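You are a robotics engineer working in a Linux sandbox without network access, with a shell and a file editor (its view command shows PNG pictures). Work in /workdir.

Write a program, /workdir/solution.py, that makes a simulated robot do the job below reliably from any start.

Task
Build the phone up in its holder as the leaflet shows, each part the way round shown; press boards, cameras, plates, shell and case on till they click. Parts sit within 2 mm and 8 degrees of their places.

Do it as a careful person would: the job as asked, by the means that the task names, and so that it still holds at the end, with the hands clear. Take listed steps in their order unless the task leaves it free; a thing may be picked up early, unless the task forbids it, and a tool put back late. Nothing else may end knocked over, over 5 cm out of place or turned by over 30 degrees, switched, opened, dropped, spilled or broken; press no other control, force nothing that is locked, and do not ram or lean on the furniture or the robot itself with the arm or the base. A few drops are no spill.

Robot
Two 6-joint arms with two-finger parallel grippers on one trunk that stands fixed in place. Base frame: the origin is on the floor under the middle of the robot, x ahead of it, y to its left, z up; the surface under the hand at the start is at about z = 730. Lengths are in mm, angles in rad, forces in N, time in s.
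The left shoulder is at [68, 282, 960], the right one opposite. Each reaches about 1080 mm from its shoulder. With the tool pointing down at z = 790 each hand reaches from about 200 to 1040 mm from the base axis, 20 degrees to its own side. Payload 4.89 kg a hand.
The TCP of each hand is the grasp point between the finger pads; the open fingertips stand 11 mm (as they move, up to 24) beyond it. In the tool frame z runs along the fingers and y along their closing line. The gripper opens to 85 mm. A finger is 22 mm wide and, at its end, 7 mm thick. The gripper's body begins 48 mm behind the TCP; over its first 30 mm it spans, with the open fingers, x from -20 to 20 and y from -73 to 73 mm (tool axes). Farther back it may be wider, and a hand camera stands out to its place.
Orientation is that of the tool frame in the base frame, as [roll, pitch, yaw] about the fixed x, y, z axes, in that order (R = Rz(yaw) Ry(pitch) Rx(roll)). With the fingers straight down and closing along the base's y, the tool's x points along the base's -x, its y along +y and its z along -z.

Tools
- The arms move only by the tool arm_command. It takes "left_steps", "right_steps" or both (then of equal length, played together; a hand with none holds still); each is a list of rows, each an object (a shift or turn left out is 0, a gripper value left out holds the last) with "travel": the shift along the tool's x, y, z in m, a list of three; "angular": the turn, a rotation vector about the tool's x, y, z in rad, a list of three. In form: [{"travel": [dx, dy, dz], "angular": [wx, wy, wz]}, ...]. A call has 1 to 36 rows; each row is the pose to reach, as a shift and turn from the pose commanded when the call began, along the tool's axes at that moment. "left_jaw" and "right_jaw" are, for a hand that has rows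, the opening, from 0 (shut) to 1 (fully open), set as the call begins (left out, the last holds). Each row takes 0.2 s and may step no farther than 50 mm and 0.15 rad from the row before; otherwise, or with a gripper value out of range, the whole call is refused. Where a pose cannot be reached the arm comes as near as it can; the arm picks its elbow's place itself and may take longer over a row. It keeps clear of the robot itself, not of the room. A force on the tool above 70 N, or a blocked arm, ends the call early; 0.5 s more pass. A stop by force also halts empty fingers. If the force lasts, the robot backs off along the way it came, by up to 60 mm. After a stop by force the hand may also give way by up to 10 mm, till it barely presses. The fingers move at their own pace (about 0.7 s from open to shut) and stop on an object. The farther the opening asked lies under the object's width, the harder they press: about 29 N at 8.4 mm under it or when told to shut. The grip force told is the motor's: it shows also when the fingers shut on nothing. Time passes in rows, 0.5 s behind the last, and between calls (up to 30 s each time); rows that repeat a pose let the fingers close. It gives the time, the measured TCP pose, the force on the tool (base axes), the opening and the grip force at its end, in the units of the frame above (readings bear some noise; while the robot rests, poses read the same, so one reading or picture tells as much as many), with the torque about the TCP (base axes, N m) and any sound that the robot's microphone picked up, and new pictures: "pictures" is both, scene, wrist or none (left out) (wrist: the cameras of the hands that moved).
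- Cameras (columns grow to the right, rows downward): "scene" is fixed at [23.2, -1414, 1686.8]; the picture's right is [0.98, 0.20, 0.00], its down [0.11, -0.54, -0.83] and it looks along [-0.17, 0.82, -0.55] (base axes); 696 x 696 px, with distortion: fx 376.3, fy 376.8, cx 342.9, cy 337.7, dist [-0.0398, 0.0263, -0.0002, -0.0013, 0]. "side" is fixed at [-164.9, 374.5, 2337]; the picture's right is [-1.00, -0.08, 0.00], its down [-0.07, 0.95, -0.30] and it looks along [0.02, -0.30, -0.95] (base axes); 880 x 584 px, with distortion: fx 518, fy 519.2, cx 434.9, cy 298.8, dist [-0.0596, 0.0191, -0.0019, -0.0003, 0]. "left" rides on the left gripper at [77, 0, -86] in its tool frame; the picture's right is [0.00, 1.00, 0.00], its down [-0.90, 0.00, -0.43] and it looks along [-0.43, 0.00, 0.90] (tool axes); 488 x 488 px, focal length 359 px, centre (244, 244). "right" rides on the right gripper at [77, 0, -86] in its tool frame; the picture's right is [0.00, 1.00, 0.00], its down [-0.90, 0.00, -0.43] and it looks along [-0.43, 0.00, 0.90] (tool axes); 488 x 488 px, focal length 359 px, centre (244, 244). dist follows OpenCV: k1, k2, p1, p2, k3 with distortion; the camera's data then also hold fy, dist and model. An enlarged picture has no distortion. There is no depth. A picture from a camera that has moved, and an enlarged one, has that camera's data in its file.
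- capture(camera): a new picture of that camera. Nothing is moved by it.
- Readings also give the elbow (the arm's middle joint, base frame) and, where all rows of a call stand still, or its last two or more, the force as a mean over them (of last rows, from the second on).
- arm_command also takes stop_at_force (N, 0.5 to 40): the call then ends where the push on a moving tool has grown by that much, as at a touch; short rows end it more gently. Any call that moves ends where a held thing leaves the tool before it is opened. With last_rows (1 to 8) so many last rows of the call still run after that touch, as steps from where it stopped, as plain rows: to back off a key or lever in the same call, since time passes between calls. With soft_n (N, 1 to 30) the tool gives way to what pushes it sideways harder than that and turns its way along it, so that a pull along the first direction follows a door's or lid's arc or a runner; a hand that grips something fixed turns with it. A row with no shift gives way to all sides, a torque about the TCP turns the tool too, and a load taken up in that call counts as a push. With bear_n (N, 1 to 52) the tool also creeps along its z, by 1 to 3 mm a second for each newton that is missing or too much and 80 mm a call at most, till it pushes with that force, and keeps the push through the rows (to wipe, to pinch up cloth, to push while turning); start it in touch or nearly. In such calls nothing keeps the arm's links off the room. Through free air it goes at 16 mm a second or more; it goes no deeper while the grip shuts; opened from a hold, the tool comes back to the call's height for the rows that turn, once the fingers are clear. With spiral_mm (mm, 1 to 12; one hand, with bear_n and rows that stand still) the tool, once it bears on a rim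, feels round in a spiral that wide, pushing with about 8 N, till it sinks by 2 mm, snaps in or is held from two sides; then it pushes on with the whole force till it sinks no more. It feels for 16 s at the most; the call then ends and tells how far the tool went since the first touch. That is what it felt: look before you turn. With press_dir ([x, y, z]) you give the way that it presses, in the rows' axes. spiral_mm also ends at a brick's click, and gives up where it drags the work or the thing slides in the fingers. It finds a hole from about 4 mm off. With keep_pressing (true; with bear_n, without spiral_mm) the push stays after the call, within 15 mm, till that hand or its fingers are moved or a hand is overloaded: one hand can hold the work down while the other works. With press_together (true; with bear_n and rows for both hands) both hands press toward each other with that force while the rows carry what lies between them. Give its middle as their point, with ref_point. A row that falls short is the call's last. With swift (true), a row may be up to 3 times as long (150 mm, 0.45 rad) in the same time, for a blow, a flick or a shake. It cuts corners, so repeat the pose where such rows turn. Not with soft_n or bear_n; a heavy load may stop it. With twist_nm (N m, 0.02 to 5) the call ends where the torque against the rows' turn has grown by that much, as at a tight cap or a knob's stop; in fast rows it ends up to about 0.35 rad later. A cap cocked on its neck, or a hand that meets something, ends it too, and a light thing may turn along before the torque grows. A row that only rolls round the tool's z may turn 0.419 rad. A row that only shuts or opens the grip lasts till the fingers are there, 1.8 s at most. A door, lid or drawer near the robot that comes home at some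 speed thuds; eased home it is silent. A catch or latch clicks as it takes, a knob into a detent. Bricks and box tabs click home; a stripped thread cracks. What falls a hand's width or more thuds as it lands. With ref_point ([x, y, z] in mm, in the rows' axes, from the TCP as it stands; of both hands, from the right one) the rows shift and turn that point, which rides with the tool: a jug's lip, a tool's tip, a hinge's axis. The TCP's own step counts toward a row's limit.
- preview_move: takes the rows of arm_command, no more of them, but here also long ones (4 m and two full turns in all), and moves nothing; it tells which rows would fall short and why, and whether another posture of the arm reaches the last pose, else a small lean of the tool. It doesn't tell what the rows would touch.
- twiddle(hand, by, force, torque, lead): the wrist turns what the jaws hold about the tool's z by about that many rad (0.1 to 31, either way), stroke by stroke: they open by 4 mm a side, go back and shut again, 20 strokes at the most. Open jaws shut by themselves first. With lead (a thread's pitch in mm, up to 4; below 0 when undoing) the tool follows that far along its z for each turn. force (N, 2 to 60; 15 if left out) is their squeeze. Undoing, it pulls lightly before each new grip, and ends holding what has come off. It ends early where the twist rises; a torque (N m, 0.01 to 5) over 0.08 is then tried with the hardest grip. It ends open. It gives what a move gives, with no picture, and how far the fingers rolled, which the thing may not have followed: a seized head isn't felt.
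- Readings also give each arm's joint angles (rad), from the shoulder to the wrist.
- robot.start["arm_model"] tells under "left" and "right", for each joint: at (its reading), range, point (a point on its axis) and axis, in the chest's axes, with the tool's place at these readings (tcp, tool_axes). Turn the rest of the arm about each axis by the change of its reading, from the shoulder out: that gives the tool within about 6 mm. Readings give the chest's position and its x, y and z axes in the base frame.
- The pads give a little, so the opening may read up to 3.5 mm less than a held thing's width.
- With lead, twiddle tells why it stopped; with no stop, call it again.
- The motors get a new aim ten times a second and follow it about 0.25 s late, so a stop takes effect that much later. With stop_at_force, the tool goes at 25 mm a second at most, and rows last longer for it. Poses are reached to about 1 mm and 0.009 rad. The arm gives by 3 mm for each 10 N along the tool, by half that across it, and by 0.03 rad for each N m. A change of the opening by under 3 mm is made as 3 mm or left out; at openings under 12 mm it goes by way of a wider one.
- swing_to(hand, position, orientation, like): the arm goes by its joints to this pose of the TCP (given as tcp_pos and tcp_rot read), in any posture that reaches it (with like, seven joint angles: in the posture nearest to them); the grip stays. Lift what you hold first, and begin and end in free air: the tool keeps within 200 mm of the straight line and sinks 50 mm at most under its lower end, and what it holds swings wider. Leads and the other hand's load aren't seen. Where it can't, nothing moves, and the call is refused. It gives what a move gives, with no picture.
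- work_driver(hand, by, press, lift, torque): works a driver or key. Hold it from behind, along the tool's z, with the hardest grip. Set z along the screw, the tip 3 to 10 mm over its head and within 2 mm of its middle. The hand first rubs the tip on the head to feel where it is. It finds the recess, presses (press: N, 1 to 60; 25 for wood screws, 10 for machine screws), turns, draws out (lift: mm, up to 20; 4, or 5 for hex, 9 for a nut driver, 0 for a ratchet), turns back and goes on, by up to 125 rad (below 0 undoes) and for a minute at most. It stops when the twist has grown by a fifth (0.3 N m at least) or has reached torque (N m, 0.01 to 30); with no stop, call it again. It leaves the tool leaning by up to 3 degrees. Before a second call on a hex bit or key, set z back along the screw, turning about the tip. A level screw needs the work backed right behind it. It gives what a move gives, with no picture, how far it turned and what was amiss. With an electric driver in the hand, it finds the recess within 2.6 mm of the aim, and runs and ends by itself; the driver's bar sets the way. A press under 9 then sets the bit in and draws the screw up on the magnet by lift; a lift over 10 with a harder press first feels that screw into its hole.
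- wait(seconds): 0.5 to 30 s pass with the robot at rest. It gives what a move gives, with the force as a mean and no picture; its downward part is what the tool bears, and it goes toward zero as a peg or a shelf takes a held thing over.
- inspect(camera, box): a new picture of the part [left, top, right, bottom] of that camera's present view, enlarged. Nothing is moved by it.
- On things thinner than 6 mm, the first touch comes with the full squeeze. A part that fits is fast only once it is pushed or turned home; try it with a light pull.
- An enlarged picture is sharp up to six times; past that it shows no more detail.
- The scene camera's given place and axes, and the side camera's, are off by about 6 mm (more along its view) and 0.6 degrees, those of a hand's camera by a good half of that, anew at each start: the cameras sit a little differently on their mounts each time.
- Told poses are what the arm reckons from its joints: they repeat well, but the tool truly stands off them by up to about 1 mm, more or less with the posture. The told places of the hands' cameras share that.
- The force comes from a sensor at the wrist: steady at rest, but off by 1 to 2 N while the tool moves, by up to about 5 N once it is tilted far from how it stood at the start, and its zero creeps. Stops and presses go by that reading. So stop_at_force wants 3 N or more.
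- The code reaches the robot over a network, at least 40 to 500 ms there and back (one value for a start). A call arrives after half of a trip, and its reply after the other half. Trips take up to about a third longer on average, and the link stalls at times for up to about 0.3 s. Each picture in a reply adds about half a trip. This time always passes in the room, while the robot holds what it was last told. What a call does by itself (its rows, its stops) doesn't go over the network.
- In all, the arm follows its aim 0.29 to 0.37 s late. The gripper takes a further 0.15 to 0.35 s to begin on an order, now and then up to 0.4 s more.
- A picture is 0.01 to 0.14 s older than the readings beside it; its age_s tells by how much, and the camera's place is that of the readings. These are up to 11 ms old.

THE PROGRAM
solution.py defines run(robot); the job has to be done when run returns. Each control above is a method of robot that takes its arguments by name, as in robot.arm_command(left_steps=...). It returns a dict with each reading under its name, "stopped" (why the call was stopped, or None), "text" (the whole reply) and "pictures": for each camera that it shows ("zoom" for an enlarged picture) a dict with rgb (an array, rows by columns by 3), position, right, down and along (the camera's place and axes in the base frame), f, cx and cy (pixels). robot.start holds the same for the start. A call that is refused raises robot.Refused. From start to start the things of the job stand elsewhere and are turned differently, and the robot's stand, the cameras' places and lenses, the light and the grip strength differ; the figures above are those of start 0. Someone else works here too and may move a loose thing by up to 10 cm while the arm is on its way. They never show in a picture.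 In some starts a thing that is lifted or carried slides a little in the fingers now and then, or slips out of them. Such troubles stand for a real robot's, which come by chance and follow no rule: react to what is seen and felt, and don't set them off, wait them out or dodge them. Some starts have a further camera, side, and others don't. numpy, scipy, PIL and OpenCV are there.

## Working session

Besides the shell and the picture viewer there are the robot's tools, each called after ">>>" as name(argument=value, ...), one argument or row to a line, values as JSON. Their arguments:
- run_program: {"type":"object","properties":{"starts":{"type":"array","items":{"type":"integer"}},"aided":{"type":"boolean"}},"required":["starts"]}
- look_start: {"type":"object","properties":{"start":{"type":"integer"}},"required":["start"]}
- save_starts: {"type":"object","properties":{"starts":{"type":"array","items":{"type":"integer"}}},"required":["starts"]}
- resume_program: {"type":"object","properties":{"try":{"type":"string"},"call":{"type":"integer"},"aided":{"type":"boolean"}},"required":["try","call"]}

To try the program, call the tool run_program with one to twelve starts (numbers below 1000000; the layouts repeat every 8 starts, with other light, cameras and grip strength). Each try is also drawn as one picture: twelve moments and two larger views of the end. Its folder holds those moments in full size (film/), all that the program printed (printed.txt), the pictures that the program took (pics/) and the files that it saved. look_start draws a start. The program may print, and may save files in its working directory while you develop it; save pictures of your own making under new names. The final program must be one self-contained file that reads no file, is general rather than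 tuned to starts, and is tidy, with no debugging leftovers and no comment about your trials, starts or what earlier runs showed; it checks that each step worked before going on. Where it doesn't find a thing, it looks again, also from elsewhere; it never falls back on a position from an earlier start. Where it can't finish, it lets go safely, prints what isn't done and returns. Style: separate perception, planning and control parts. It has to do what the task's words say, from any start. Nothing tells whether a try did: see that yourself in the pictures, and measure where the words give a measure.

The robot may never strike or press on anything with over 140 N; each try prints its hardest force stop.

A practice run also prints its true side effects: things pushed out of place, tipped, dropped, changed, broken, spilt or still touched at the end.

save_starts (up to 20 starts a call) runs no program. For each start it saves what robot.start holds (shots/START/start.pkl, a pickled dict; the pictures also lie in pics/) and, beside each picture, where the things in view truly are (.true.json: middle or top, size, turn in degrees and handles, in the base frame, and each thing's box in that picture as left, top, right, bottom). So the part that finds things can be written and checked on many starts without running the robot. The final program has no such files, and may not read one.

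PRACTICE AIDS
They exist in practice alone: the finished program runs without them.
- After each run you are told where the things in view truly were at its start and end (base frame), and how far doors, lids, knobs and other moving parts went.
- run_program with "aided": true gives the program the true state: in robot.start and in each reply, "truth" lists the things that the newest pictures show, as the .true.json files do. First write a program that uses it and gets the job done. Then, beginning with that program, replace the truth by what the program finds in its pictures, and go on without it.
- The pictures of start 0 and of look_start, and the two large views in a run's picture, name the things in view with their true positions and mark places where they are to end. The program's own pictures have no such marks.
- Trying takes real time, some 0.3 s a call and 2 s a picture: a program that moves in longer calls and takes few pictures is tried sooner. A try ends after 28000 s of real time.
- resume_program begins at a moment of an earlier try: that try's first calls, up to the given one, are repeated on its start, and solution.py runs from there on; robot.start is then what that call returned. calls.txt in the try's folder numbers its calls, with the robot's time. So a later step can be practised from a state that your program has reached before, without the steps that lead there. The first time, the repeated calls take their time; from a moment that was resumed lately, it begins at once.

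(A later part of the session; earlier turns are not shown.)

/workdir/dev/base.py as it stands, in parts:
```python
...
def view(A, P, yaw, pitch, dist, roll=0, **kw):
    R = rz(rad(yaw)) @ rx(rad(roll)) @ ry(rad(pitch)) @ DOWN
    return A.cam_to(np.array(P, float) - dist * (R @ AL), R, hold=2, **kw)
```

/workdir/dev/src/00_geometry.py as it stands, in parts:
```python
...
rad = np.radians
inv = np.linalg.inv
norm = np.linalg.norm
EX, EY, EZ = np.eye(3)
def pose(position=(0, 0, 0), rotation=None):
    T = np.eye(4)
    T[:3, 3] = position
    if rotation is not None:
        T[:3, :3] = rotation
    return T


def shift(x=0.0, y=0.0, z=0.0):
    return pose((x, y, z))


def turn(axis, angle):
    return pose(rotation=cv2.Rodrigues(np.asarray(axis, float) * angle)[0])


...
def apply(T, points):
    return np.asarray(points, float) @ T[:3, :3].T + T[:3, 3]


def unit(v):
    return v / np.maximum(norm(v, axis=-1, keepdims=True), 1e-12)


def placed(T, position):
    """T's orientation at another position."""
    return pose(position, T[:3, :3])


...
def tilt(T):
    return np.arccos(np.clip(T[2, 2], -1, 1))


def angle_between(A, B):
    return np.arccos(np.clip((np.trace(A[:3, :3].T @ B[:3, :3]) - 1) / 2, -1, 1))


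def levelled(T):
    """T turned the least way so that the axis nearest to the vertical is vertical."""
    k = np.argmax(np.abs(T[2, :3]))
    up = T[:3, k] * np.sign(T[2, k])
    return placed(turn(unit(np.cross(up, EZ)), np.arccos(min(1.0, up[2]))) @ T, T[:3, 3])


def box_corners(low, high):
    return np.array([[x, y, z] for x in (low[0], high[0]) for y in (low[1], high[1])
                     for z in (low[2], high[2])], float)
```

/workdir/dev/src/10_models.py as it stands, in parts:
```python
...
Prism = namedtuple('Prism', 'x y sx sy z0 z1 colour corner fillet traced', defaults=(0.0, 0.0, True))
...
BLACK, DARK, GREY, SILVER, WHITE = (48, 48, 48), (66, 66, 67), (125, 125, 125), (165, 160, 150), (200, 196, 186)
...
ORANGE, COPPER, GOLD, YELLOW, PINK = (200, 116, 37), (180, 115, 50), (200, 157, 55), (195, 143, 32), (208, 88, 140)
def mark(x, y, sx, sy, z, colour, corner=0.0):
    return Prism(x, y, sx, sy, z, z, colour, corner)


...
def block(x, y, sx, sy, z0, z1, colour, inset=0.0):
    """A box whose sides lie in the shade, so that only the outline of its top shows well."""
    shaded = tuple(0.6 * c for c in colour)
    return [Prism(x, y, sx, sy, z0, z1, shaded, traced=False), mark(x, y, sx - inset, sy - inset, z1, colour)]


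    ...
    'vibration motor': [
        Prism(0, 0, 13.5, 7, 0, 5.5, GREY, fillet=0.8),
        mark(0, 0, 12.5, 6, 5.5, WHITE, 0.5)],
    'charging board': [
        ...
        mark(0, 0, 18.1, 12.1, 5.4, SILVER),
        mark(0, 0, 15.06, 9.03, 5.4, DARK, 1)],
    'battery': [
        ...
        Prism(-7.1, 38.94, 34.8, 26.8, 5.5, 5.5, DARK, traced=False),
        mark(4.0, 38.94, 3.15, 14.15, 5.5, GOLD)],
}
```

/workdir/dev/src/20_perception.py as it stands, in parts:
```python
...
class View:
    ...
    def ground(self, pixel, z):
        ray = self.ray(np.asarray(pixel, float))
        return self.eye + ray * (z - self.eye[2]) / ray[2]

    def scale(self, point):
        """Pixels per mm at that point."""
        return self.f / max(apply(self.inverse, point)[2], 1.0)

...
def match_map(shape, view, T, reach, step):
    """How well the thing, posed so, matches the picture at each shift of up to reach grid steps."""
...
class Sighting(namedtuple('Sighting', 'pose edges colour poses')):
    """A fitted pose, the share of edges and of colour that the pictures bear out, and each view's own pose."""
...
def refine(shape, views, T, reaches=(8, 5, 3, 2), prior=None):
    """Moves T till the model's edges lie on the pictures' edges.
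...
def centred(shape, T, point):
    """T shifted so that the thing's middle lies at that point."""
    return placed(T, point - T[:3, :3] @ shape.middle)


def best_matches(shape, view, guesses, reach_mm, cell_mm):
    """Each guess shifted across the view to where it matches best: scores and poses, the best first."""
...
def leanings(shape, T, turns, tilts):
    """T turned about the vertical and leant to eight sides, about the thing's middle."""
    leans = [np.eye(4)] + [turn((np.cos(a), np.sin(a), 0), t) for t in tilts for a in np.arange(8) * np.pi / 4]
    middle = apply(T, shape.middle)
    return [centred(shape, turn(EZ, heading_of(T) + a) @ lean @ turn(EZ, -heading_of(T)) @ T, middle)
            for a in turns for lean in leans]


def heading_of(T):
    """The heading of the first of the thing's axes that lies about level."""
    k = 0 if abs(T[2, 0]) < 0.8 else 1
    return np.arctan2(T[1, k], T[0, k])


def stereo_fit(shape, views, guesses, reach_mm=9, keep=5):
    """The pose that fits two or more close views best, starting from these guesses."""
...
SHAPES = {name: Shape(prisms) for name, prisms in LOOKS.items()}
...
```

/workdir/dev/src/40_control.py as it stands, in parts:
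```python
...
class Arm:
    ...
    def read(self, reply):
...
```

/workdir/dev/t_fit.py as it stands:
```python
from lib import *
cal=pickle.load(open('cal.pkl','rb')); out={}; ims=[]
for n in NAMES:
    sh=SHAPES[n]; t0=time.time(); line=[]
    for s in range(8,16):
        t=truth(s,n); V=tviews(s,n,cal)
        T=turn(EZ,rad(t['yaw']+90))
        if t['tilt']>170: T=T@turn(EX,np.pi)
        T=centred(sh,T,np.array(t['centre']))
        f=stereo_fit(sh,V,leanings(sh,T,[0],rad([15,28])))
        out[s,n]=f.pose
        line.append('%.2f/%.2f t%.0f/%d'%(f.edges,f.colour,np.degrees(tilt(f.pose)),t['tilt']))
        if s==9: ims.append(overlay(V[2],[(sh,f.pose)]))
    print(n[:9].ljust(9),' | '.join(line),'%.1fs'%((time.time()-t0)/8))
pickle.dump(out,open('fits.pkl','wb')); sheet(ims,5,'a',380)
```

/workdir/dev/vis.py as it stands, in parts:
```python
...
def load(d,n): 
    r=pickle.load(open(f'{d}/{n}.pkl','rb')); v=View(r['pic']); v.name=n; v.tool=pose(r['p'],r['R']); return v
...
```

View /workdir/pics/a.png

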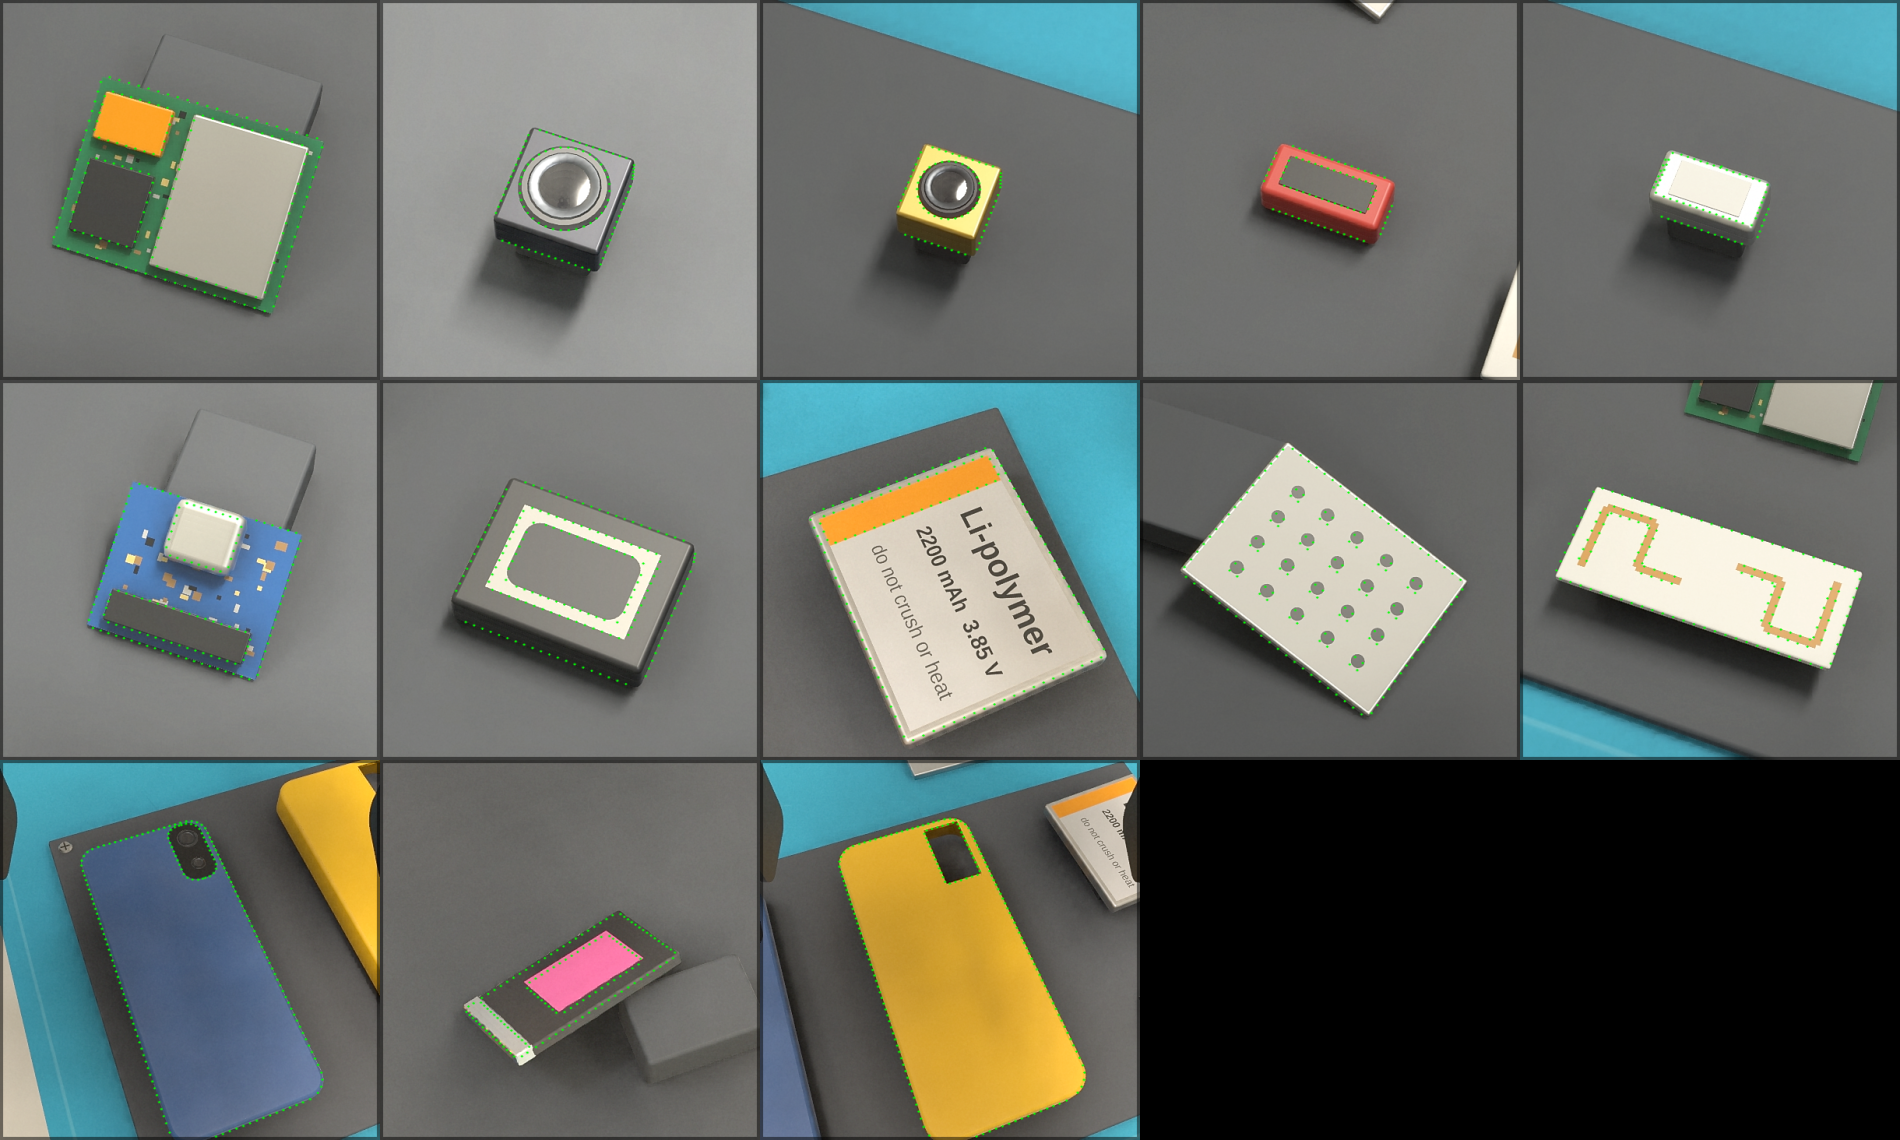

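```bash
cd /workdir/dev; python - <<'E'
s=open('src/10_models.py').read()
s=s.replace("""        Prism(0, 0, 13.5, 7, 0, 5.5, GREY, fillet=0.8),
        mark(0, 0, 12.5, 6, 5.5, WHITE, 0.5)],""","""        Prism(0, 0, 13.5, 7, 0, 5.5, GREY, fillet=0.8, traced=False),
        mark(0, 0, 13.3, 6.7, 5.3, SILVER, 0.8),
        mark(0, 0, 9.2, 5.2, 5.5, WHITE)],""")
s=s.replace("mark(0, 0, 15.06, 9.03, 5.4, DARK, 1)","mark(0, 0, 15.06, 9.03, 5.4, DARK, 2)")
s=s.replace("""        mark(4.0, 38.94, 3.15, 14.15, 5.5, GOLD)],
}
""","""        mark(4.0, 38.94, 3.15, 14.15, 5.5, GOLD)],
    'chassis from afar': [
        mark(0, 0, 57.2, 128.4, 5, GREY, 8),
        mark(0.0, -11.04, 40.0, 50.0, 3.0, BLACK, 2),
        mark(-7.1, 38.94, 36, 28, 5.5, DARK)],
    'tray': [mark(0, 0, 265, 165, 0, DARK)],
}


@dataclass(frozen=True)
class Part:
    name: str
    side: str           # the arm that handles it, and the tray that it comes on
    stand: tuple        # its pedestal, in the tray's frame
    seat: tuple         # its place, in the chassis's frame
    ways: int           # how many headings look the same
    thumb: tuple        # where the shut fingers press on it: x and y from its middle, and their pitch
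    clicks: bool
    tumbles: bool = False   # stout enough to rest on a side


PARTS = [
    Part('main board', 'left', (-2.5, -2.5), (-7.1, 38.94, 5.45), 1, (0, 0, 0), True),
    Part('large camera', 'left', (-92.5, -2.5), (18.66, 54.29, 3), 4, (5, 1, 0), True, True),
    Part('small camera', 'left', (-2.5, -57.5), (18.66, 40.35, 3), 4, (5, -2.5, 0), True, True),
    Part('vibration motor', 'left', (-92.5, -57.5), (18.66, 29.6, 3), 2, (5, -4, 0), False, True),
    Part('earpiece', 'left', (87.5, 57.5), (0, 57.6, 3), 2, (-4, 4, 0), False, True),
    Part('charging board', 'left', (87.5, -57.5), (-13.04, -50.88, 3), 1, (0, -1, -25), True),
    Part('loudspeaker', 'left', (-92.5, 57.5), (12.04, -50.88, 3), 2, (-4, 0, 0), False),
    Part('battery', 'right', (97.5, 32.5), (0, -7.7, 3), 1, (0, 0, 0), False),
    Part('board shield', 'left', (87.5, -2.5), (-7.1, 38.94, 8.15), 2, (0, 0, 0), True),
    Part('antenna plate', 'left', (-2.5, 57.5), (0, -50.88, 8.4), 2, (0, 0, 0), True),
    Part('rear shell', 'right', (-92.5, -2.5), (0, 0, 6.0), 1, (0, 0, 0), True),
    Part('SIM carrier', 'right', (97.5, -52.5), (-17.1, 38.94, 2.4), 1, (0, 0, 0), False),
    Part('bumper case', 'right', (2.5, -2.5), (0, 0, 2.0), 1, (0, 0, 0), True),
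]

# Heights in the chassis's frame.
TABLE, MAT, TRAY, PEDESTAL, FLOOR, SAFE = -21.0, -20.0, -17.0, -10.0, 3.0, 26.0
PEDESTAL_SHARE = 0.75

# What stands in the fingers' way at the holder: x from, to, y from, to, top.
CHASSIS_BLOCKS = [(-28.6, 28.6, -64.3, 64.3, 7.4), (-24, 24, -90, 90, 0)] + [
    (*x, *y, 10.1) for x in ((-25.5, -20), (6, 11.3)) for y in ((24.5, 30), (47, 53.5))] + [
    (*sorted((s * x0, s * x1)), *y, top) for s in (1, -1) for x0, x1, y, top in (
        (24.7, 25.8, (-56, -46), 10.1), (15, 22, (-41.4, -40.3), 10.1), (15, 22, (-61.5, -60.4), 10.1),
        (15, 34, (50, 70), 1.6), (15, 34, (-70, -50), 1.6))]
""")
open('src/10_models.py','w').write(s)
E
cat > src/25_finding.py <<'E'
def lies(part):
    """The ways the part can rest, as turns from the right way up."""
    if not part.tumbles:
        return [np.eye(4)]
    return [np.eye(4), turn(EX, np.pi), turn(EX, np.pi / 2), turn(EY, np.pi / 2)]


def scan(shape, view, z, rests, headings, cell_mm, count):
    """The best matches anywhere in a picture from above: scores and poses, with the middle at height z."""
    middle = view.ground(view.centre, z)
    step = max(1, round(cell_mm * view.scale(middle)))
    reach = len(view.rgb) // (2 * step)
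    guesses = [centred(shape, turn(EZ, a) @ rest, middle) for rest in rests for a in headings]
    maps = np.array([match_map(shape, view, T, reach, step) for T in guesses])
    best, found = maps.max(0), []
    for _ in range(count):
        v, u = np.unravel_index(best.argmax(), best.shape)
        point = view.ground(view.centre + (np.array([u, v]) - reach) * step, z)
        found.append((best[v, u], centred(shape, guesses[maps[:, v, u].argmax()], point)))
        cv2.circle(best, (int(u), int(v)), int(max(shape.radius, 8) / cell_mm), -9, -1)
    return found


def stiffness(T, frame, shifts, turns):
    """A prior at T that allows these deviations (mm and rad) along the axes of frame."""
    R = np.kron(np.eye(2), frame[:3, :3].T @ T[:3, :3])
    return T, R.T @ np.diag(1 / np.square(np.r_[shifts, turns])) @ R


def find_flat(name, view, z, headings, cell_mm):
    """A large level thing at about height z, from one picture from above."""
    shape = SHAPES[name]
    score, T = scan(shape, view, z + shape.middle[2], [np.eye(4)], headings, cell_mm, 1)[0]
    prior = stiffness(T, np.eye(4), (50, 50, 0.1), (1e-3, 1e-3, 1))
    return score, levelled(refine(shape, [view], T, (12, 8, 5, 3), prior).pose)


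def glimpse(shape, view, T):
    """A part's pose from one distant picture, which tells little of its height."""
    return refine(shape, [view], T, (4, 3, 2), stiffness(T, np.eye(4), (20, 20, 1), (0.15, 0.15, 1)))


def search(part, view, z):
    """Where the part may lie in a picture from above, the likeliest first."""
    shape, sightings = SHAPES[part.name], []
    cell = np.clip(shape.radius / 14, 1.1, 3.5)
    headings = np.arange(0, 2 * np.pi / part.ways - 0.01, rad(15 if shape.radius < 30 else 7.5))
    for _, T in scan(shape, view, z + shape.middle[2], lies(part), headings, cell, 4):
        guesses = leanings(shape, T, rad([-6, 0, 6]), rad([22]))
        sightings += [max((glimpse(shape, view, G) for _, G in best_matches(shape, view, guesses, 3 * cell, cell / 2)[:3]),
                          key=Sighting.score)]
    return sorted(sightings, key=Sighting.score, reverse=True)


def measure(part, views, T):
    """The part's pose from close views, however it leans or lies."""
    shape = SHAPES[part.name]
    middle = apply(T, shape.middle)
    guesses = [T] + leanings(shape, levelled(T), [0], rad([14, 27]))
    if part.tumbles:
        guesses += [centred(shape, levelled(T) @ turn(axis, k * np.pi / 2), middle)
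                    for axis in (EX, EY) for k in (1, 2, 3)]
    return stereo_fit(shape, views, guesses)


def follow(part, view, T, tool):
    """The pose of a part that lies at about T, from the picture taken just before gripping it."""
    shape = SHAPES[part.name]
    near = best_matches(shape, view, [T], 5, 0.4)[0][1]
    prior = stiffness(T, tool, (5, 5, 0.15), (0.02, 0.02, 0.1))
    return refine(shape, [view], near, (10, 6, 4, 3), prior)


def in_hand(part, view, T, tool):
    """The pose of a held part that was last known at T; it may have slid or swivelled between the pads."""
    shape = SHAPES[part.name]
    firm = stiffness(T, tool, (1, 1, 0.3), (0.02, 0.03, 0.02))
    still = refine(shape, [view], T, (14, 9, 6, 4, 3), firm)
    middle = apply(T, shape.middle)
    guesses = [centred(shape, turn(tool[:3, 1], a) @ T, middle + d * tool[:3, 2])
               for a in rad([0, -7, 7, -15, 15, -25, 25]) for d in (-2, 0, 2, 5)]
    loose = [refine(shape, [view], G, (10, 6, 4, 3), stiffness(G, tool, (5, 5, 2), (0.05, 0.2, 0.03)))
             for _, G in best_matches(shape, view, guesses, 8, np.clip(shape.radius / 40, 0.3, 1))[:3]]
    slid = max(loose, key=Sighting.score)
    return slid if slid.edges > still.edges + 0.06 else still


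E
cat > src/30_planning.py <<'E'
# ======================================================================================
# Planning
# ======================================================================================
# A solid is a box, held as the 4 x 4 matrix that maps the cube from -1 to 1 onto it.
# The tip frame has the tool's axes and its origin midway between the ends of the fingers.

WIDEST, FOCAL, PIXELS = 85.0, 359.0, 488
CAMERA = pose((77, 0, -86), [[0, -0.9025, -0.4307], [1, 0, 0], [0, -0.4307, 0.9025]])
PAD_HALF_WIDTH, PAD_THICKNESS = 11.0, 7.5
BITE = 2.5              # how far the pads should reach below a part's upper edge
MAX_YAW, MAX_TILT = rad(125), rad(52)
CUBE = box_corners((-1, -1, -1), (1, 1, 1))

Grasp = namedtuple('Grasp', 'tips width slack way')
Grasp.__doc__ = "The tip frame in the part's frame, the width gripped, the play of each open finger, the way out."
Plan = namedtuple('Plan', 'cost grasp goal')


def finger_length(opening):
    """How far the fingertips stand beyond the TCP: they swing on links of 57 mm."""
    return 24.6 - 57 + np.sqrt(57 ** 2 - ((opening - 11) / 2) ** 2)


def upright(yaw=0.0, pitch=0.0):
    """The tool pointing down, leant forwards and then turned about the vertical, in degrees."""
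    return turn(EZ, rad(yaw)) @ turn(EY, rad(pitch) + np.pi)


def viewpoint(point, orientation, distance):
    """The tool pose of that orientation at which the camera looks at the point from that distance."""
    camera = orientation @ CAMERA
    return placed(camera, point - distance * camera[:3, 2]) @ inv(CAMERA)


def solid(x0, x1, y0, y1, z0, z1):
    return pose(((x0 + x1) / 2, (y0 + y1) / 2, (z0 + z1) / 2), np.diag([x1 - x0, y1 - y0, z1 - z0]) / 2)


def part_solids(part):
    shape = SHAPES[part.name]
    return np.array([solid(p.x - p.sx / 2, p.x + p.sx / 2, p.y - p.sy / 2, p.y + p.sy / 2, p.z0, p.z1 + 0.7 * (p.corner * 2 == p.sx))
                     for p in shape.prisms if p.z1 > p.z0])


def hand_solids(width, slack=0.0):
    """The fingers, swept from that width to their open place, then palm, camera and wrist; in the tip frame."""
    inner, outer = width / 2, width / 2 + slack + PAD_THICKNESS
    fingers = [solid(-half, half, *sorted((s * inner, s * (outer + back))), -72, -start)
               for s in (1, -1) for half, back, start in ((PAD_HALF_WIDTH, 0, 0), (8, 7, 6))]
    return np.array(fingers + [solid(-22, 22, -75, 75, -110, -50), solid(55, 100, -25, 25, -150, -100),
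                               solid(-48, 48, -48, 48, -330, -100)])


def grown(solids, sideways, upwards):
    """The solids made larger by a margin to the sides and above."""
    solids = np.array(solids)
    edges = solids[:, :3, :3]
    lengths = norm(edges, axis=1, keepdims=True)
    edges *= 1 + np.where(np.abs(edges[:, 2:]) > 0.7 * lengths, upwards, sideways) / lengths
    return solids


def corners_of(solids):
    return np.vstack([apply(S, CUBE) for S in solids])


def headroom(moving, fixed, way=EZ, offsets=((0, 0, 0),)):
    """For each offset of the moving solids: how far they must go along way to be clear of the fixed ones for good."""
    a, b = (s.reshape(-1, 3, 4) for s in np.broadcast_arrays(moving[:, None, :3], fixed[None, :, :3]))
    ea, eb = (unit(s[..., :3].swapaxes(1, 2)) for s in (a, b))
    axes = np.concatenate([ea, eb, np.cross(ea[:, :, None], eb[:, None]).reshape(-1, 9, 3)], 1)
    axes = unit(np.where(norm(axes, axis=2, keepdims=True) < 1e-3, way, axes))
    axes *= np.where(axes @ way < 0, -1, 1)[..., None]
    reach = (np.abs(axes @ a[..., :3]).sum(2) + np.abs(axes @ b[..., :3]).sum(2))[..., None]
    gap, moves = axes @ (a - b)[..., 3:], axes @ np.transpose(offsets)
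    rate = np.maximum(axes @ way, 1e-6)[..., None]
    enter, leave = ((-reach - gap - moves) / rate).max(1), ((reach - gap - moves) / rate).min(1)
    return np.where(enter < leave, leave, -np.inf).max(0)


def near(solids, point, distance):
    """Those of the solids that come within that distance of the point."""
    inside = np.clip(np.einsum('kij,j->ki', inv(solids), np.r_[point, 1]), -1, 1)
    return solids[norm(np.einsum('kij,kj->ki', solids, inside)[:, :3] - point, axis=1) < distance]


def up_axis(T):
    """The axis of the thing's own frame that points most nearly upwards."""
    k = np.argmax(np.abs(T[2, :3]))
    return np.eye(3)[k] * np.sign(T[2, k])


def best_way_round(part, T, frame):
    """Of the poses that look the same as T, the one that is turned least from frame."""
    alike = [T @ turn(EZ, 2 * np.pi * k / part.ways) for k in range(part.ways)]
    return min(alike, key=lambda other: angle_between(other, frame))


def posture_cost(tool, bench):
    """How awkward the tool's orientation is; infinite where it shouldn't be used."""
    own = inv(bench) @ tool
    lean, yaw = np.arccos(np.clip(-own[2, 2], -1, 1)), abs(np.arctan2(-own[0, 1], own[1, 1]))
    return 1.5 * lean + 1.5 * lean ** 2 + 0.2 * yaw if lean < MAX_TILT and yaw < MAX_YAW else np.inf


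def grasp_families(part, T):
    """For each closing direction and pitch: the tips' orientation and places (part's frame), the width, the costs."""
    body = part_solids(part)[0]
    half, up = np.diag(body)[:3], up_axis(T)
    for closing in np.vstack([np.eye(3), -np.eye(3)]):
        width = 2 * half @ np.abs(closing)
        if closing @ up or not 4 < width < WIDEST - 10:
            continue
        along = np.cross(up, closing)
        length, top = 2 * half @ np.abs(along), body[:3, 3] + up * half
        span = min(length / 2 + 7, 14)
        offsets, depths = (g.reshape(-1, 1) for g in np.meshgrid(np.arange(-span, span + 0.1, 0.7), np.arange(-6, 5, 0.35)))
        places = top + offsets * along - depths * up
        spots = np.linspace(-0.5, 0.5, 41) * min(length, 60)
        for pitch in rad([0, -12, 12, -25, 25, -40, 40, -50, 50]):
            R = pose(rotation=np.c_[along, closing, -up]) @ turn(EY, pitch)
            edge = (top + spots[:, None] * along - places[:, None]) @ R[:3, :3]
            inside = np.minimum(2 * (PAD_HALF_WIDTH - np.abs(edge[..., 0])), -edge[..., 2])
            bite = np.clip(inside / BITE, 0, 1)
            covered = bite.mean(1) * min(length, 60)
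            hold = np.minimum(covered / min(length, 12), bite.max(1))
            off_centre = np.abs(bite @ spots) / np.maximum(bite.sum(1), 1e-6)
            cost = 9 * (1 - hold) ** 1.5 + 0.1 * off_centre + 0.02 * np.abs(offsets[:, 0]) + 0.1 * np.abs(inside.max(1) - BITE - 0.5)
            good = (hold > 0.2) & (inside.max(1) < 9)
            yield R, places[good], width, cost[good]


def plan_handling(part, T, goals, bench, obstacles, drop_limit):
    """The best grasp of the part at T that can also set it down at one of the goals, or None."""
    plans = []
    here = near(obstacles, T[:3, 3], 130)
    for R, places, width, cost in grasp_families(part, T):
        if not len(places) or not np.isfinite(posture_cost(T @ R, bench)):
            continue
        closing = T[:3, :3] @ R[:3, 1]
        way = unit(EZ - closing[2] * closing)
        cost = cost + posture_cost(T @ R, bench)
        slack, crowding = np.zeros(len(places)), np.full(len(places), np.inf)
        for play, margin, penalty in ((1.2, 0.4, 3.0), (1.7, 0.8, 1.2), (2.5, 1.3, 0.0)):
            hand = T @ R @ hand_solids(width, play)
            free = headroom(hand, grown(here, margin, 0.15 + margin / 4), way, places @ T[:3, :3].T) <= 0
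            slack[free], crowding[free] = play, penalty
        usable = np.isfinite(crowding)
        places, slack, cost = places[usable], slack[usable], (cost + crowding)[usable]
        for goal, extra in goals if usable.any() else ():
            if not np.isfinite(posture_cost(goal @ R, bench)):
                continue
            drop = release_height(goal @ R, width, obstacles, places @ goal[:3, :3].T)
            total = np.where(drop < drop_limit, cost + 0.7 * drop + posture_cost(goal @ R, bench) + extra, np.inf)
            k = total.argmin()
            plans.append(Plan(total[k], Grasp(placed(R, places[k]), width, slack[k], way), goal))
    return min((plan for plan in plans if np.isfinite(plan.cost)), key=lambda plan: plan.cost, default=None)


def release_height(tips, width, obstacles, offsets=((0, 0, 0),), margin=0.8):
    """How far above that pose the fingers must stay so that they can open."""
    there = grown(near(obstacles, tips[:3, 3], 130), margin, 0.35)
    return np.maximum(headroom(tips @ hand_solids(width, 1.8), there, EZ, offsets), 0)


class Bench:
    """What one arm knows of the bench, in the terms of its own readings."""

    def __init__(self, side, chassis, fitted):
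        self.side, self.chassis, self.fitted = side, chassis, fitted
        self.tray = None
        self.loose = {}

    def height(self, level):
        return self.chassis[2, 3] + level

    def seat(self, part):
        return self.chassis @ shift(*part.seat)

    def stand(self, part):
        return self.tray @ shift(*part.stand, PEDESTAL - TRAY)

    def pedestal(self, part):
        x, y = SHAPES[part.name].size[:2] * PEDESTAL_SHARE / 2
        return self.stand(part) @ solid(-x, x, -y, y, MAT - PEDESTAL, 0)

    def supports(self):
        """The table, the holder with the chassis, the tray and its pedestals."""
        x, y = SHAPES['tray'].size[:2] / 2
        fixed = [self.chassis @ solid(-500, 500, -600, 600, MAT - 30, MAT), self.tray @ solid(-x, x, -y, y, MAT - TRAY - 5, 0)]
        fixed += [self.chassis @ solid(*block[:4], MAT, block[4]) for block in CHASSIS_BLOCKS]
        return np.array(fixed + [self.pedestal(part) for part in PARTS if part.side == self.side])

    def neighbours(self, but):
        """The loose parts, with room for what a distant picture leaves open."""
        return [S for part, T in self.loose.items() if part != but for S in grown(T @ part_solids(part), 1, 3)]

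    def obstacles(self, but):
        """All that the hand must keep off, the unknown things behind and beside the work area included."""
        beyond = [shift(105, 0, MAT) @ turn(EY, rad(24)) @ solid(0, 300, -600, 600, 0, 400),
                  solid(-250, 200, 340, 600, MAT, 115), solid(-250, 200, -600, -340, MAT, 115)]
        fitted = [S for part in self.fitted if part != but for S in self.seat(part) @ part_solids(part)]
        return np.array([*self.supports(), *(self.chassis @ np.array(beyond)), *fitted, *self.neighbours(but)])

    def rested(self, part, T):
        """A measured pose, levelled if it is nearly level and set on what bears it if it nearly is."""
        shape = SHAPES[part.name]
        if angle_between(T, levelled(T)) < rad(5):
            T = centred(shape, levelled(T), apply(T, shape.middle))
            levels = (MAT, TRAY, PEDESTAL)
        else:
            levels = (MAT, TRAY)
        lowest = corners_of(T @ part_solids(part))[:, 2].min()
        bearing = [self.height(level) - lowest for level in levels]
        gap = min(bearing, key=abs)
        return shift(z=gap) @ T if abs(gap) < 1.4 else T

    def stands(self, part, lie, turning):
        """Poses on free pedestals where the part can wait, lying so, each with a cost.

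        For turning it over, the fingers must be able to reach down beside the pedestal.
        """
        shape, options = SHAPES[part.name], []
        for owner in (other for other in PARTS if other.side == self.side):
            for quarter in range(4):
                T = turn(EZ, quarter * np.pi / 2) @ lie
                size, room = np.abs(T[:3, :3]) @ shape.size, SHAPES[owner.name].size[:2] * PEDESTAL_SHARE
                T = centred(shape, self.stand(owner) @ T, apply(self.stand(owner), (0, 0, size[2] / 2)))
                others = np.array(self.neighbours(part) or [self.chassis @ solid(-1, 1, -1, 1, -1, 1)])
                if np.any(room < 0.3 * size[:2]) or headroom(grown(T @ part_solids(part), 4, 0), others)[0] > 0:
                    continue
                if turning and size[1] > room[1] + 2 and size[1] >= size[0] - 1:
                    options.append((T, owner.stand[0] / 30))
                elif not turning and np.all(room < size[:2] - 1):
                    options.append((T, 0.5 * (owner != part) + 4 * (quarter % (4 // part.ways) > 0) + owner.stand[0] / 300))
        return sorted(options, key=lambda option: option[1])[:6]

    def plan(self, part, T):
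        """The next handling of the part: to its seat if a grasp allows that, else to a pedestal in a better lie."""
        obstacles = self.obstacles(part)
        up, same = up_axis(T), pose(rotation=np.round((turn(EZ, -heading_of(levelled(T))) @ levelled(T))[:3, :3]))
        direct = plan_handling(part, T, [(self.seat(part), 0)], self.chassis, obstacles, 6.5)
        if direct and direct.cost < 9:
            return direct
        choices = [self.stands(part, np.eye(4), False)]
        if up[2] < 1:
            choices += [self.stands(part, turn(EX, sign * np.pi / 2), True) for sign in (1, -1) if up[2] < 0]
            choices += [self.stands(part, same, True)]
        for goals in choices:
            plan = plan_handling(part, T, goals, self.chassis, obstacles, 1.2)
            if plan and not (direct and direct.cost < plan.cost + 4):
                return plan
        return direct


E
cat > t_plan.py <<'E'
from lib import *
cal=pickle.load(open('cal.pkl','rb')); fits=pickle.load(open('fits.pkl','rb'))
def desc(b,part,T,p):
    if p is None: return 'NONE'
    g=p.grasp; tool=inv(b.chassis)@T@g.tips; gt=inv(b.chassis)@p.goal
    drop=release_height(p.goal@g.tips,g.width,b.obstacles(part))[0]
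    e=lambda M: 'yaw %4.0f lean %2.0f'%(np.degrees(np.arctan2(-M[0,1],M[1,1])),np.degrees(np.arccos(min(1,-M[2,2]))))
    return 'cost %4.1f w %4.1f slack %.1f at %s pick %s -> %s %s %s drop %.1f'%(p.cost,g.width,g.slack,g.tips[:3,3].round(1),e(tool),gt[:3,3].round(),up_axis(gt).astype(int),e(gt@g.tips),drop)
if __name__=='__main__':
  seen=set()
  for s in range(8,16):
    fitted=[]; B={}
    for side in('left','right'):
        b=B[side]=Bench(side,cal[s,side[0]][1],fitted); b.tray=b.chassis@shift(-47.5,197.5 if side=='left' else -197.5,TRAY)
        b.loose={p:b.rested(p,fits[s,p.name]) for p in PARTS if p.side==side}
    for part in PARTS:
        b=B[part.side]
        if part.name!='SIM carrier':
          for k in range(5):
            T=best_way_round(part,b.loose[part],b.chassis); t0=time.time(); p=b.plan(part,T); dt=time.time()-t0
            key=(part.name,round(p.cost) if p else -1,k)
            if key not in seen or k or p is None or np.any(p.goal!=b.seat(part)): print(s%8,part.name[:9].ljust(9),'t%3.0f'%np.degrees(tilt(T)),desc(b,part,T,p),'%.1fs'%dt)
            seen.add(key)
            if p is None or np.all(p.goal==b.seat(part)): break
            b.loose[part]=p.goal
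        del b.loose[part]; fitted.append(part)
E
python t_fit.py | grep vibr; python t_plan.py
```

```text
vibration 0.57/0.81 t6/0 | 0.64/0.84 t3/0 | 0.53/0.84 t4/0 | 0.64/0.78 t2/0 | 0.58/0.81 t6/0 | 0.53/0.83 t6/0 | 0.62/0.81 t6/0 | 0.58/0.82 t2/0 0.3s
0 main boar t  0 cost  2.7 w 26.2 slack 2.5 at [ 0.   0.  -1.4] pick yaw    0 lean  0 -> [-7. 39.  5.] [0 0 1] yaw   -0 lean  0 drop 3.7 1.0s
0 large cam t  0 cost  1.4 w 13.6 slack 2.5 at [4.7 0.  3.2] pick yaw    0 lean  0 -> [19. 54.  3.] [0 0 1] yaw   -0 lean  0 drop 1.6 0.5s
0 small cam t  0 cost  3.1 w 10.1 slack 2.5 at [5.1 0.  3.2] pick yaw   -0 lean  0 -> [19. 40.  3.] [0 0 1] yaw   -0 lean  0 drop 4.0 0.9s
0 vibration t  0 cost  3.0 w  7.0 slack 2.5 at [4.7 0.  3.1] pick yaw   -0 lean  0 -> [19. 30.  3.] [0 0 1] yaw   -0 lean  0 drop 4.0 0.5s
0 earpiece  t  0 cost  2.4 w  7.2 slack 2.5 at [-6.3  0.   3. ] pick yaw   -7 lean  0 -> [-0. 58.  3.] [0 0 1] yaw   -0 lean  0 drop 2.5 0.4s
0 charging  t 22 cost  2.4 w 22.1 slack 2.5 at [0.  6.3 0. ] pick yaw   88 lean  3 -> [-140.  195.  -10.] [0 0 1] yaw   90 lean 25 drop 0.0 1.8s
0 charging  t  0 cost  5.5 w 18.8 slack 2.5 at [10.5  0.  -1.4] pick yaw   -0 lean  0 -> [-13. -51.   3.] [0 0 1] yaw   -0 lean  0 drop 6.2 0.6s
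0 loudspeak t  0 cost  2.1 w 18.8 slack 2.5 at [-9.1  0.   3. ] pick yaw   -2 lean  0 -> [ 12. -51.   3.] [0 0 1] yaw   -0 lean  0 drop 1.8 0.5s
0 battery   t  0 cost  1.6 w 50.6 slack 2.5 at [ 0.  -0.   3.6] pick yaw  -90 lean  0 -> [ 0. -8.  3.] [0 0 1] yaw  -90 lean  0 drop 1.1 1.2s
0 board shi t 18 cost  3.1 w 26.1 slack 2.5 at [ 0.7  0.  -1. ] pick yaw   -4 lean 18 -> [-7. 39.  8.] [0 0 1] yaw   -0 lean  0 drop 2.2 0.4s
0 antenna p t  0 cost  1.8 w 18.8 slack 2.5 at [ 0.   0.  -1.4] pick yaw   -0 lean  0 -> [ -0. -51.   8.] [0 0 1] yaw   -0 lean  0 drop 2.4 0.6s
0 rear shel t  0 cost  0.6 w 57.2 slack 2.5 at [0.  0.  2.5] pick yaw   90 lean  0 -> [ 0. -0.  6.] [0 0 1] yaw   90 lean  0 drop 0.0 0.5s
0 bumper ca t  0 cost  0.6 w 61.0 slack 2.5 at [0.  0.  7.5] pick yaw   84 lean  0 -> [0. 0. 2.] [0 0 1] yaw   90 lean  0 drop 0.0 0.5s
1 main boar t 24 cost  5.2 w 34.2 slack 2.5 at [ 0.   4.9 -0.3] pick yaw  -89 lean 12 -> [-7. 39.  5.] [0 0 1] yaw  -90 lean 12 drop 4.9 0.8s
1 charging  t 23 cost  1.9 w 22.1 slack 2.5 at [ 0.  -0.7 -1.4] pick yaw  -90 lean 11 -> [-140.  195.  -10.] [0 0 1] yaw  -90 lean 12 drop 0.0 1.6s
1 charging  t  0 cost  0.2 w 18.8 slack 2.5 at [ 0.   0.  -2.1] pick yaw    0 lean  0 -> [-140.  195.  -10.] [0 0 1] yaw    0 lean  0 drop 0.0 1.3s
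1 charging  t  0 cost  0.2 w 18.8 slack 2.5 at [ 0.   0.  -2.1] pick yaw    0 lean  0 -> [-140.  195.  -10.] [0 0 1] yaw    0 lean  0 drop 0.0 1.3s
1 charging  t  0 cost  0.2 w 18.8 slack 2.5 at [ 0.   0.  -2.1] pick yaw    0 lean  0 -> [-140.  195.  -10.] [0 0 1] yaw    0 lean  0 drop 0.0 1.3s
1 charging  t  0 cost  0.2 w 18.8 slack 2.5 at [ 0.   0.  -2.1] pick yaw    0 lean  0 -> [-140.  195.  -10.] [0 0 1] yaw    0 lean  0 drop 0.0 1.2s
1 board shi t 15 cost  3.6 w 26.1 slack 2.5 at [-4.9  0.  -0.3] pick yaw  -15 lean  3 -> [-7. 39.  8.] [0 0 1] yaw    0 lean 12 drop 3.8 0.3s
2 main boar t 17 cost  3.8 w 26.2 slack 2.5 at [-0.7  0.  -1. ] pick yaw    6 lean 17 -> [-7. 39.  5.] [0 0 1] yaw    0 lean  0 drop 3.4 0.7s
2 charging  t  0 cost  5.5 w 18.8 slack 2.5 at [10.5  0.  -1.4] pick yaw    0 lean  0 -> [-13. -51.   3.] [0 0 1] yaw    0 lean  0 drop 6.2 1.0s
2 board shi t  0 cost  2.0 w 26.1 slack 2.5 at [ 0.   0.  -1.4] pick yaw    0 lean  0 -> [-7. 39.  8.] [0 0 1] yaw    0 lean  0 drop 2.6 0.6s
3 charging  t  0 cost 11.2 w 18.8 slack 1.7 at [10.5  0.   0.4] pick yaw   -3 lean  0 -> [-13. -51.   3.] [0 0 1] yaw    0 lean  0 drop 4.4 1.3s
3 loudspeak t  0 cost  4.0 w 24.8 slack 2.5 at [ 0.  -2.8  3. ] pick yaw   90 lean  0 -> [ 12. -51.   3.] [0 0 1] yaw   90 lean  0 drop 4.5 0.3s
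3 board shi t 28 cost  4.6 w 34.1 slack 2.5 at [ 0.   3.5 -0.7] pick yaw  -87 lean 17 -> [-7. 39.  8.] [0 0 1] yaw  -90 lean 12 drop 4.0 0.3s
4 loudspeak t  0 cost  3.3 w 18.8 slack 2.5 at [0. 0. 3.] pick yaw   -3 lean  0 -> [ 12. -51.   3.] [0 0 1] yaw    0 lean  0 drop 4.5 0.3s
4 antenna p t 18 cost  4.5 w 49.0 slack 2.5 at [ 0.   0.  -0.7] pick yaw   81 lean  7 -> [  0. -51.   8.] [0 0 1] yaw   90 lean 12 drop 4.0 0.3s
5 earpiece  t 20 cost  3.8 w  7.2 slack 2.5 at [-6.3  0.   3.7] pick yaw   29 lean  8 -> [ 0. 58.  3.] [0 0 1] yaw   -0 lean 12 drop 3.6 0.3s
6 earpiece  t180 cost  8.7 w 15.2 slack 2.5 at [ 0.   2.9 -2.5] pick yaw   91 lean 40 -> [-137.  195.   -6.] [ 0 -1  0] yaw   -0 lean 50 drop 1.1 1.2s
6 earpiece  t 90 cost  5.0 w 15.2 slack 2.5 at [0.  1.2 2.8] pick yaw   -0 lean 40 -> [-140.  140.  -10.] [0 0 1] yaw  -90 lean 50 drop 0.0 0.5s
6 earpiece  t  0 cost  2.3 w  7.2 slack 2.5 at [-6.3  0.   3. ] pick yaw    0 lean  0 -> [-0. 58.  3.] [0 0 1] yaw    0 lean  0 drop 2.6 0.5s
7 earpiece  t  0 cost  3.5 w  7.2 slack 2.5 at [2.8 0.  3. ] pick yaw  -29 lean  0 -> [-0. 58.  3.] [0 0 1] yaw   -0 lean  0 drop 4.5 0.3sTraceback (most recent call last):
  File "/workdir/dev/t_fit.py", line 6, in <module>
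    t=truth(s,n); V=tviews(s,n,cal)
  File "/workdir/dev/lib.py", line 21, in truth
    def truth(s,n): return pickle.load(open(f'{_d}/../runs/005_start{s}/truth.pkl','rb'))[TN.get(n,n)]
                           ~~~~~~~~~~~~~~~~~~~~~~~~~~~~~~~~~~~~~~~~~~~~~~~~~~~~~~~~~~~~~~^^^^^^^^^^^^^
KeyError: 'chassis from afar'
```

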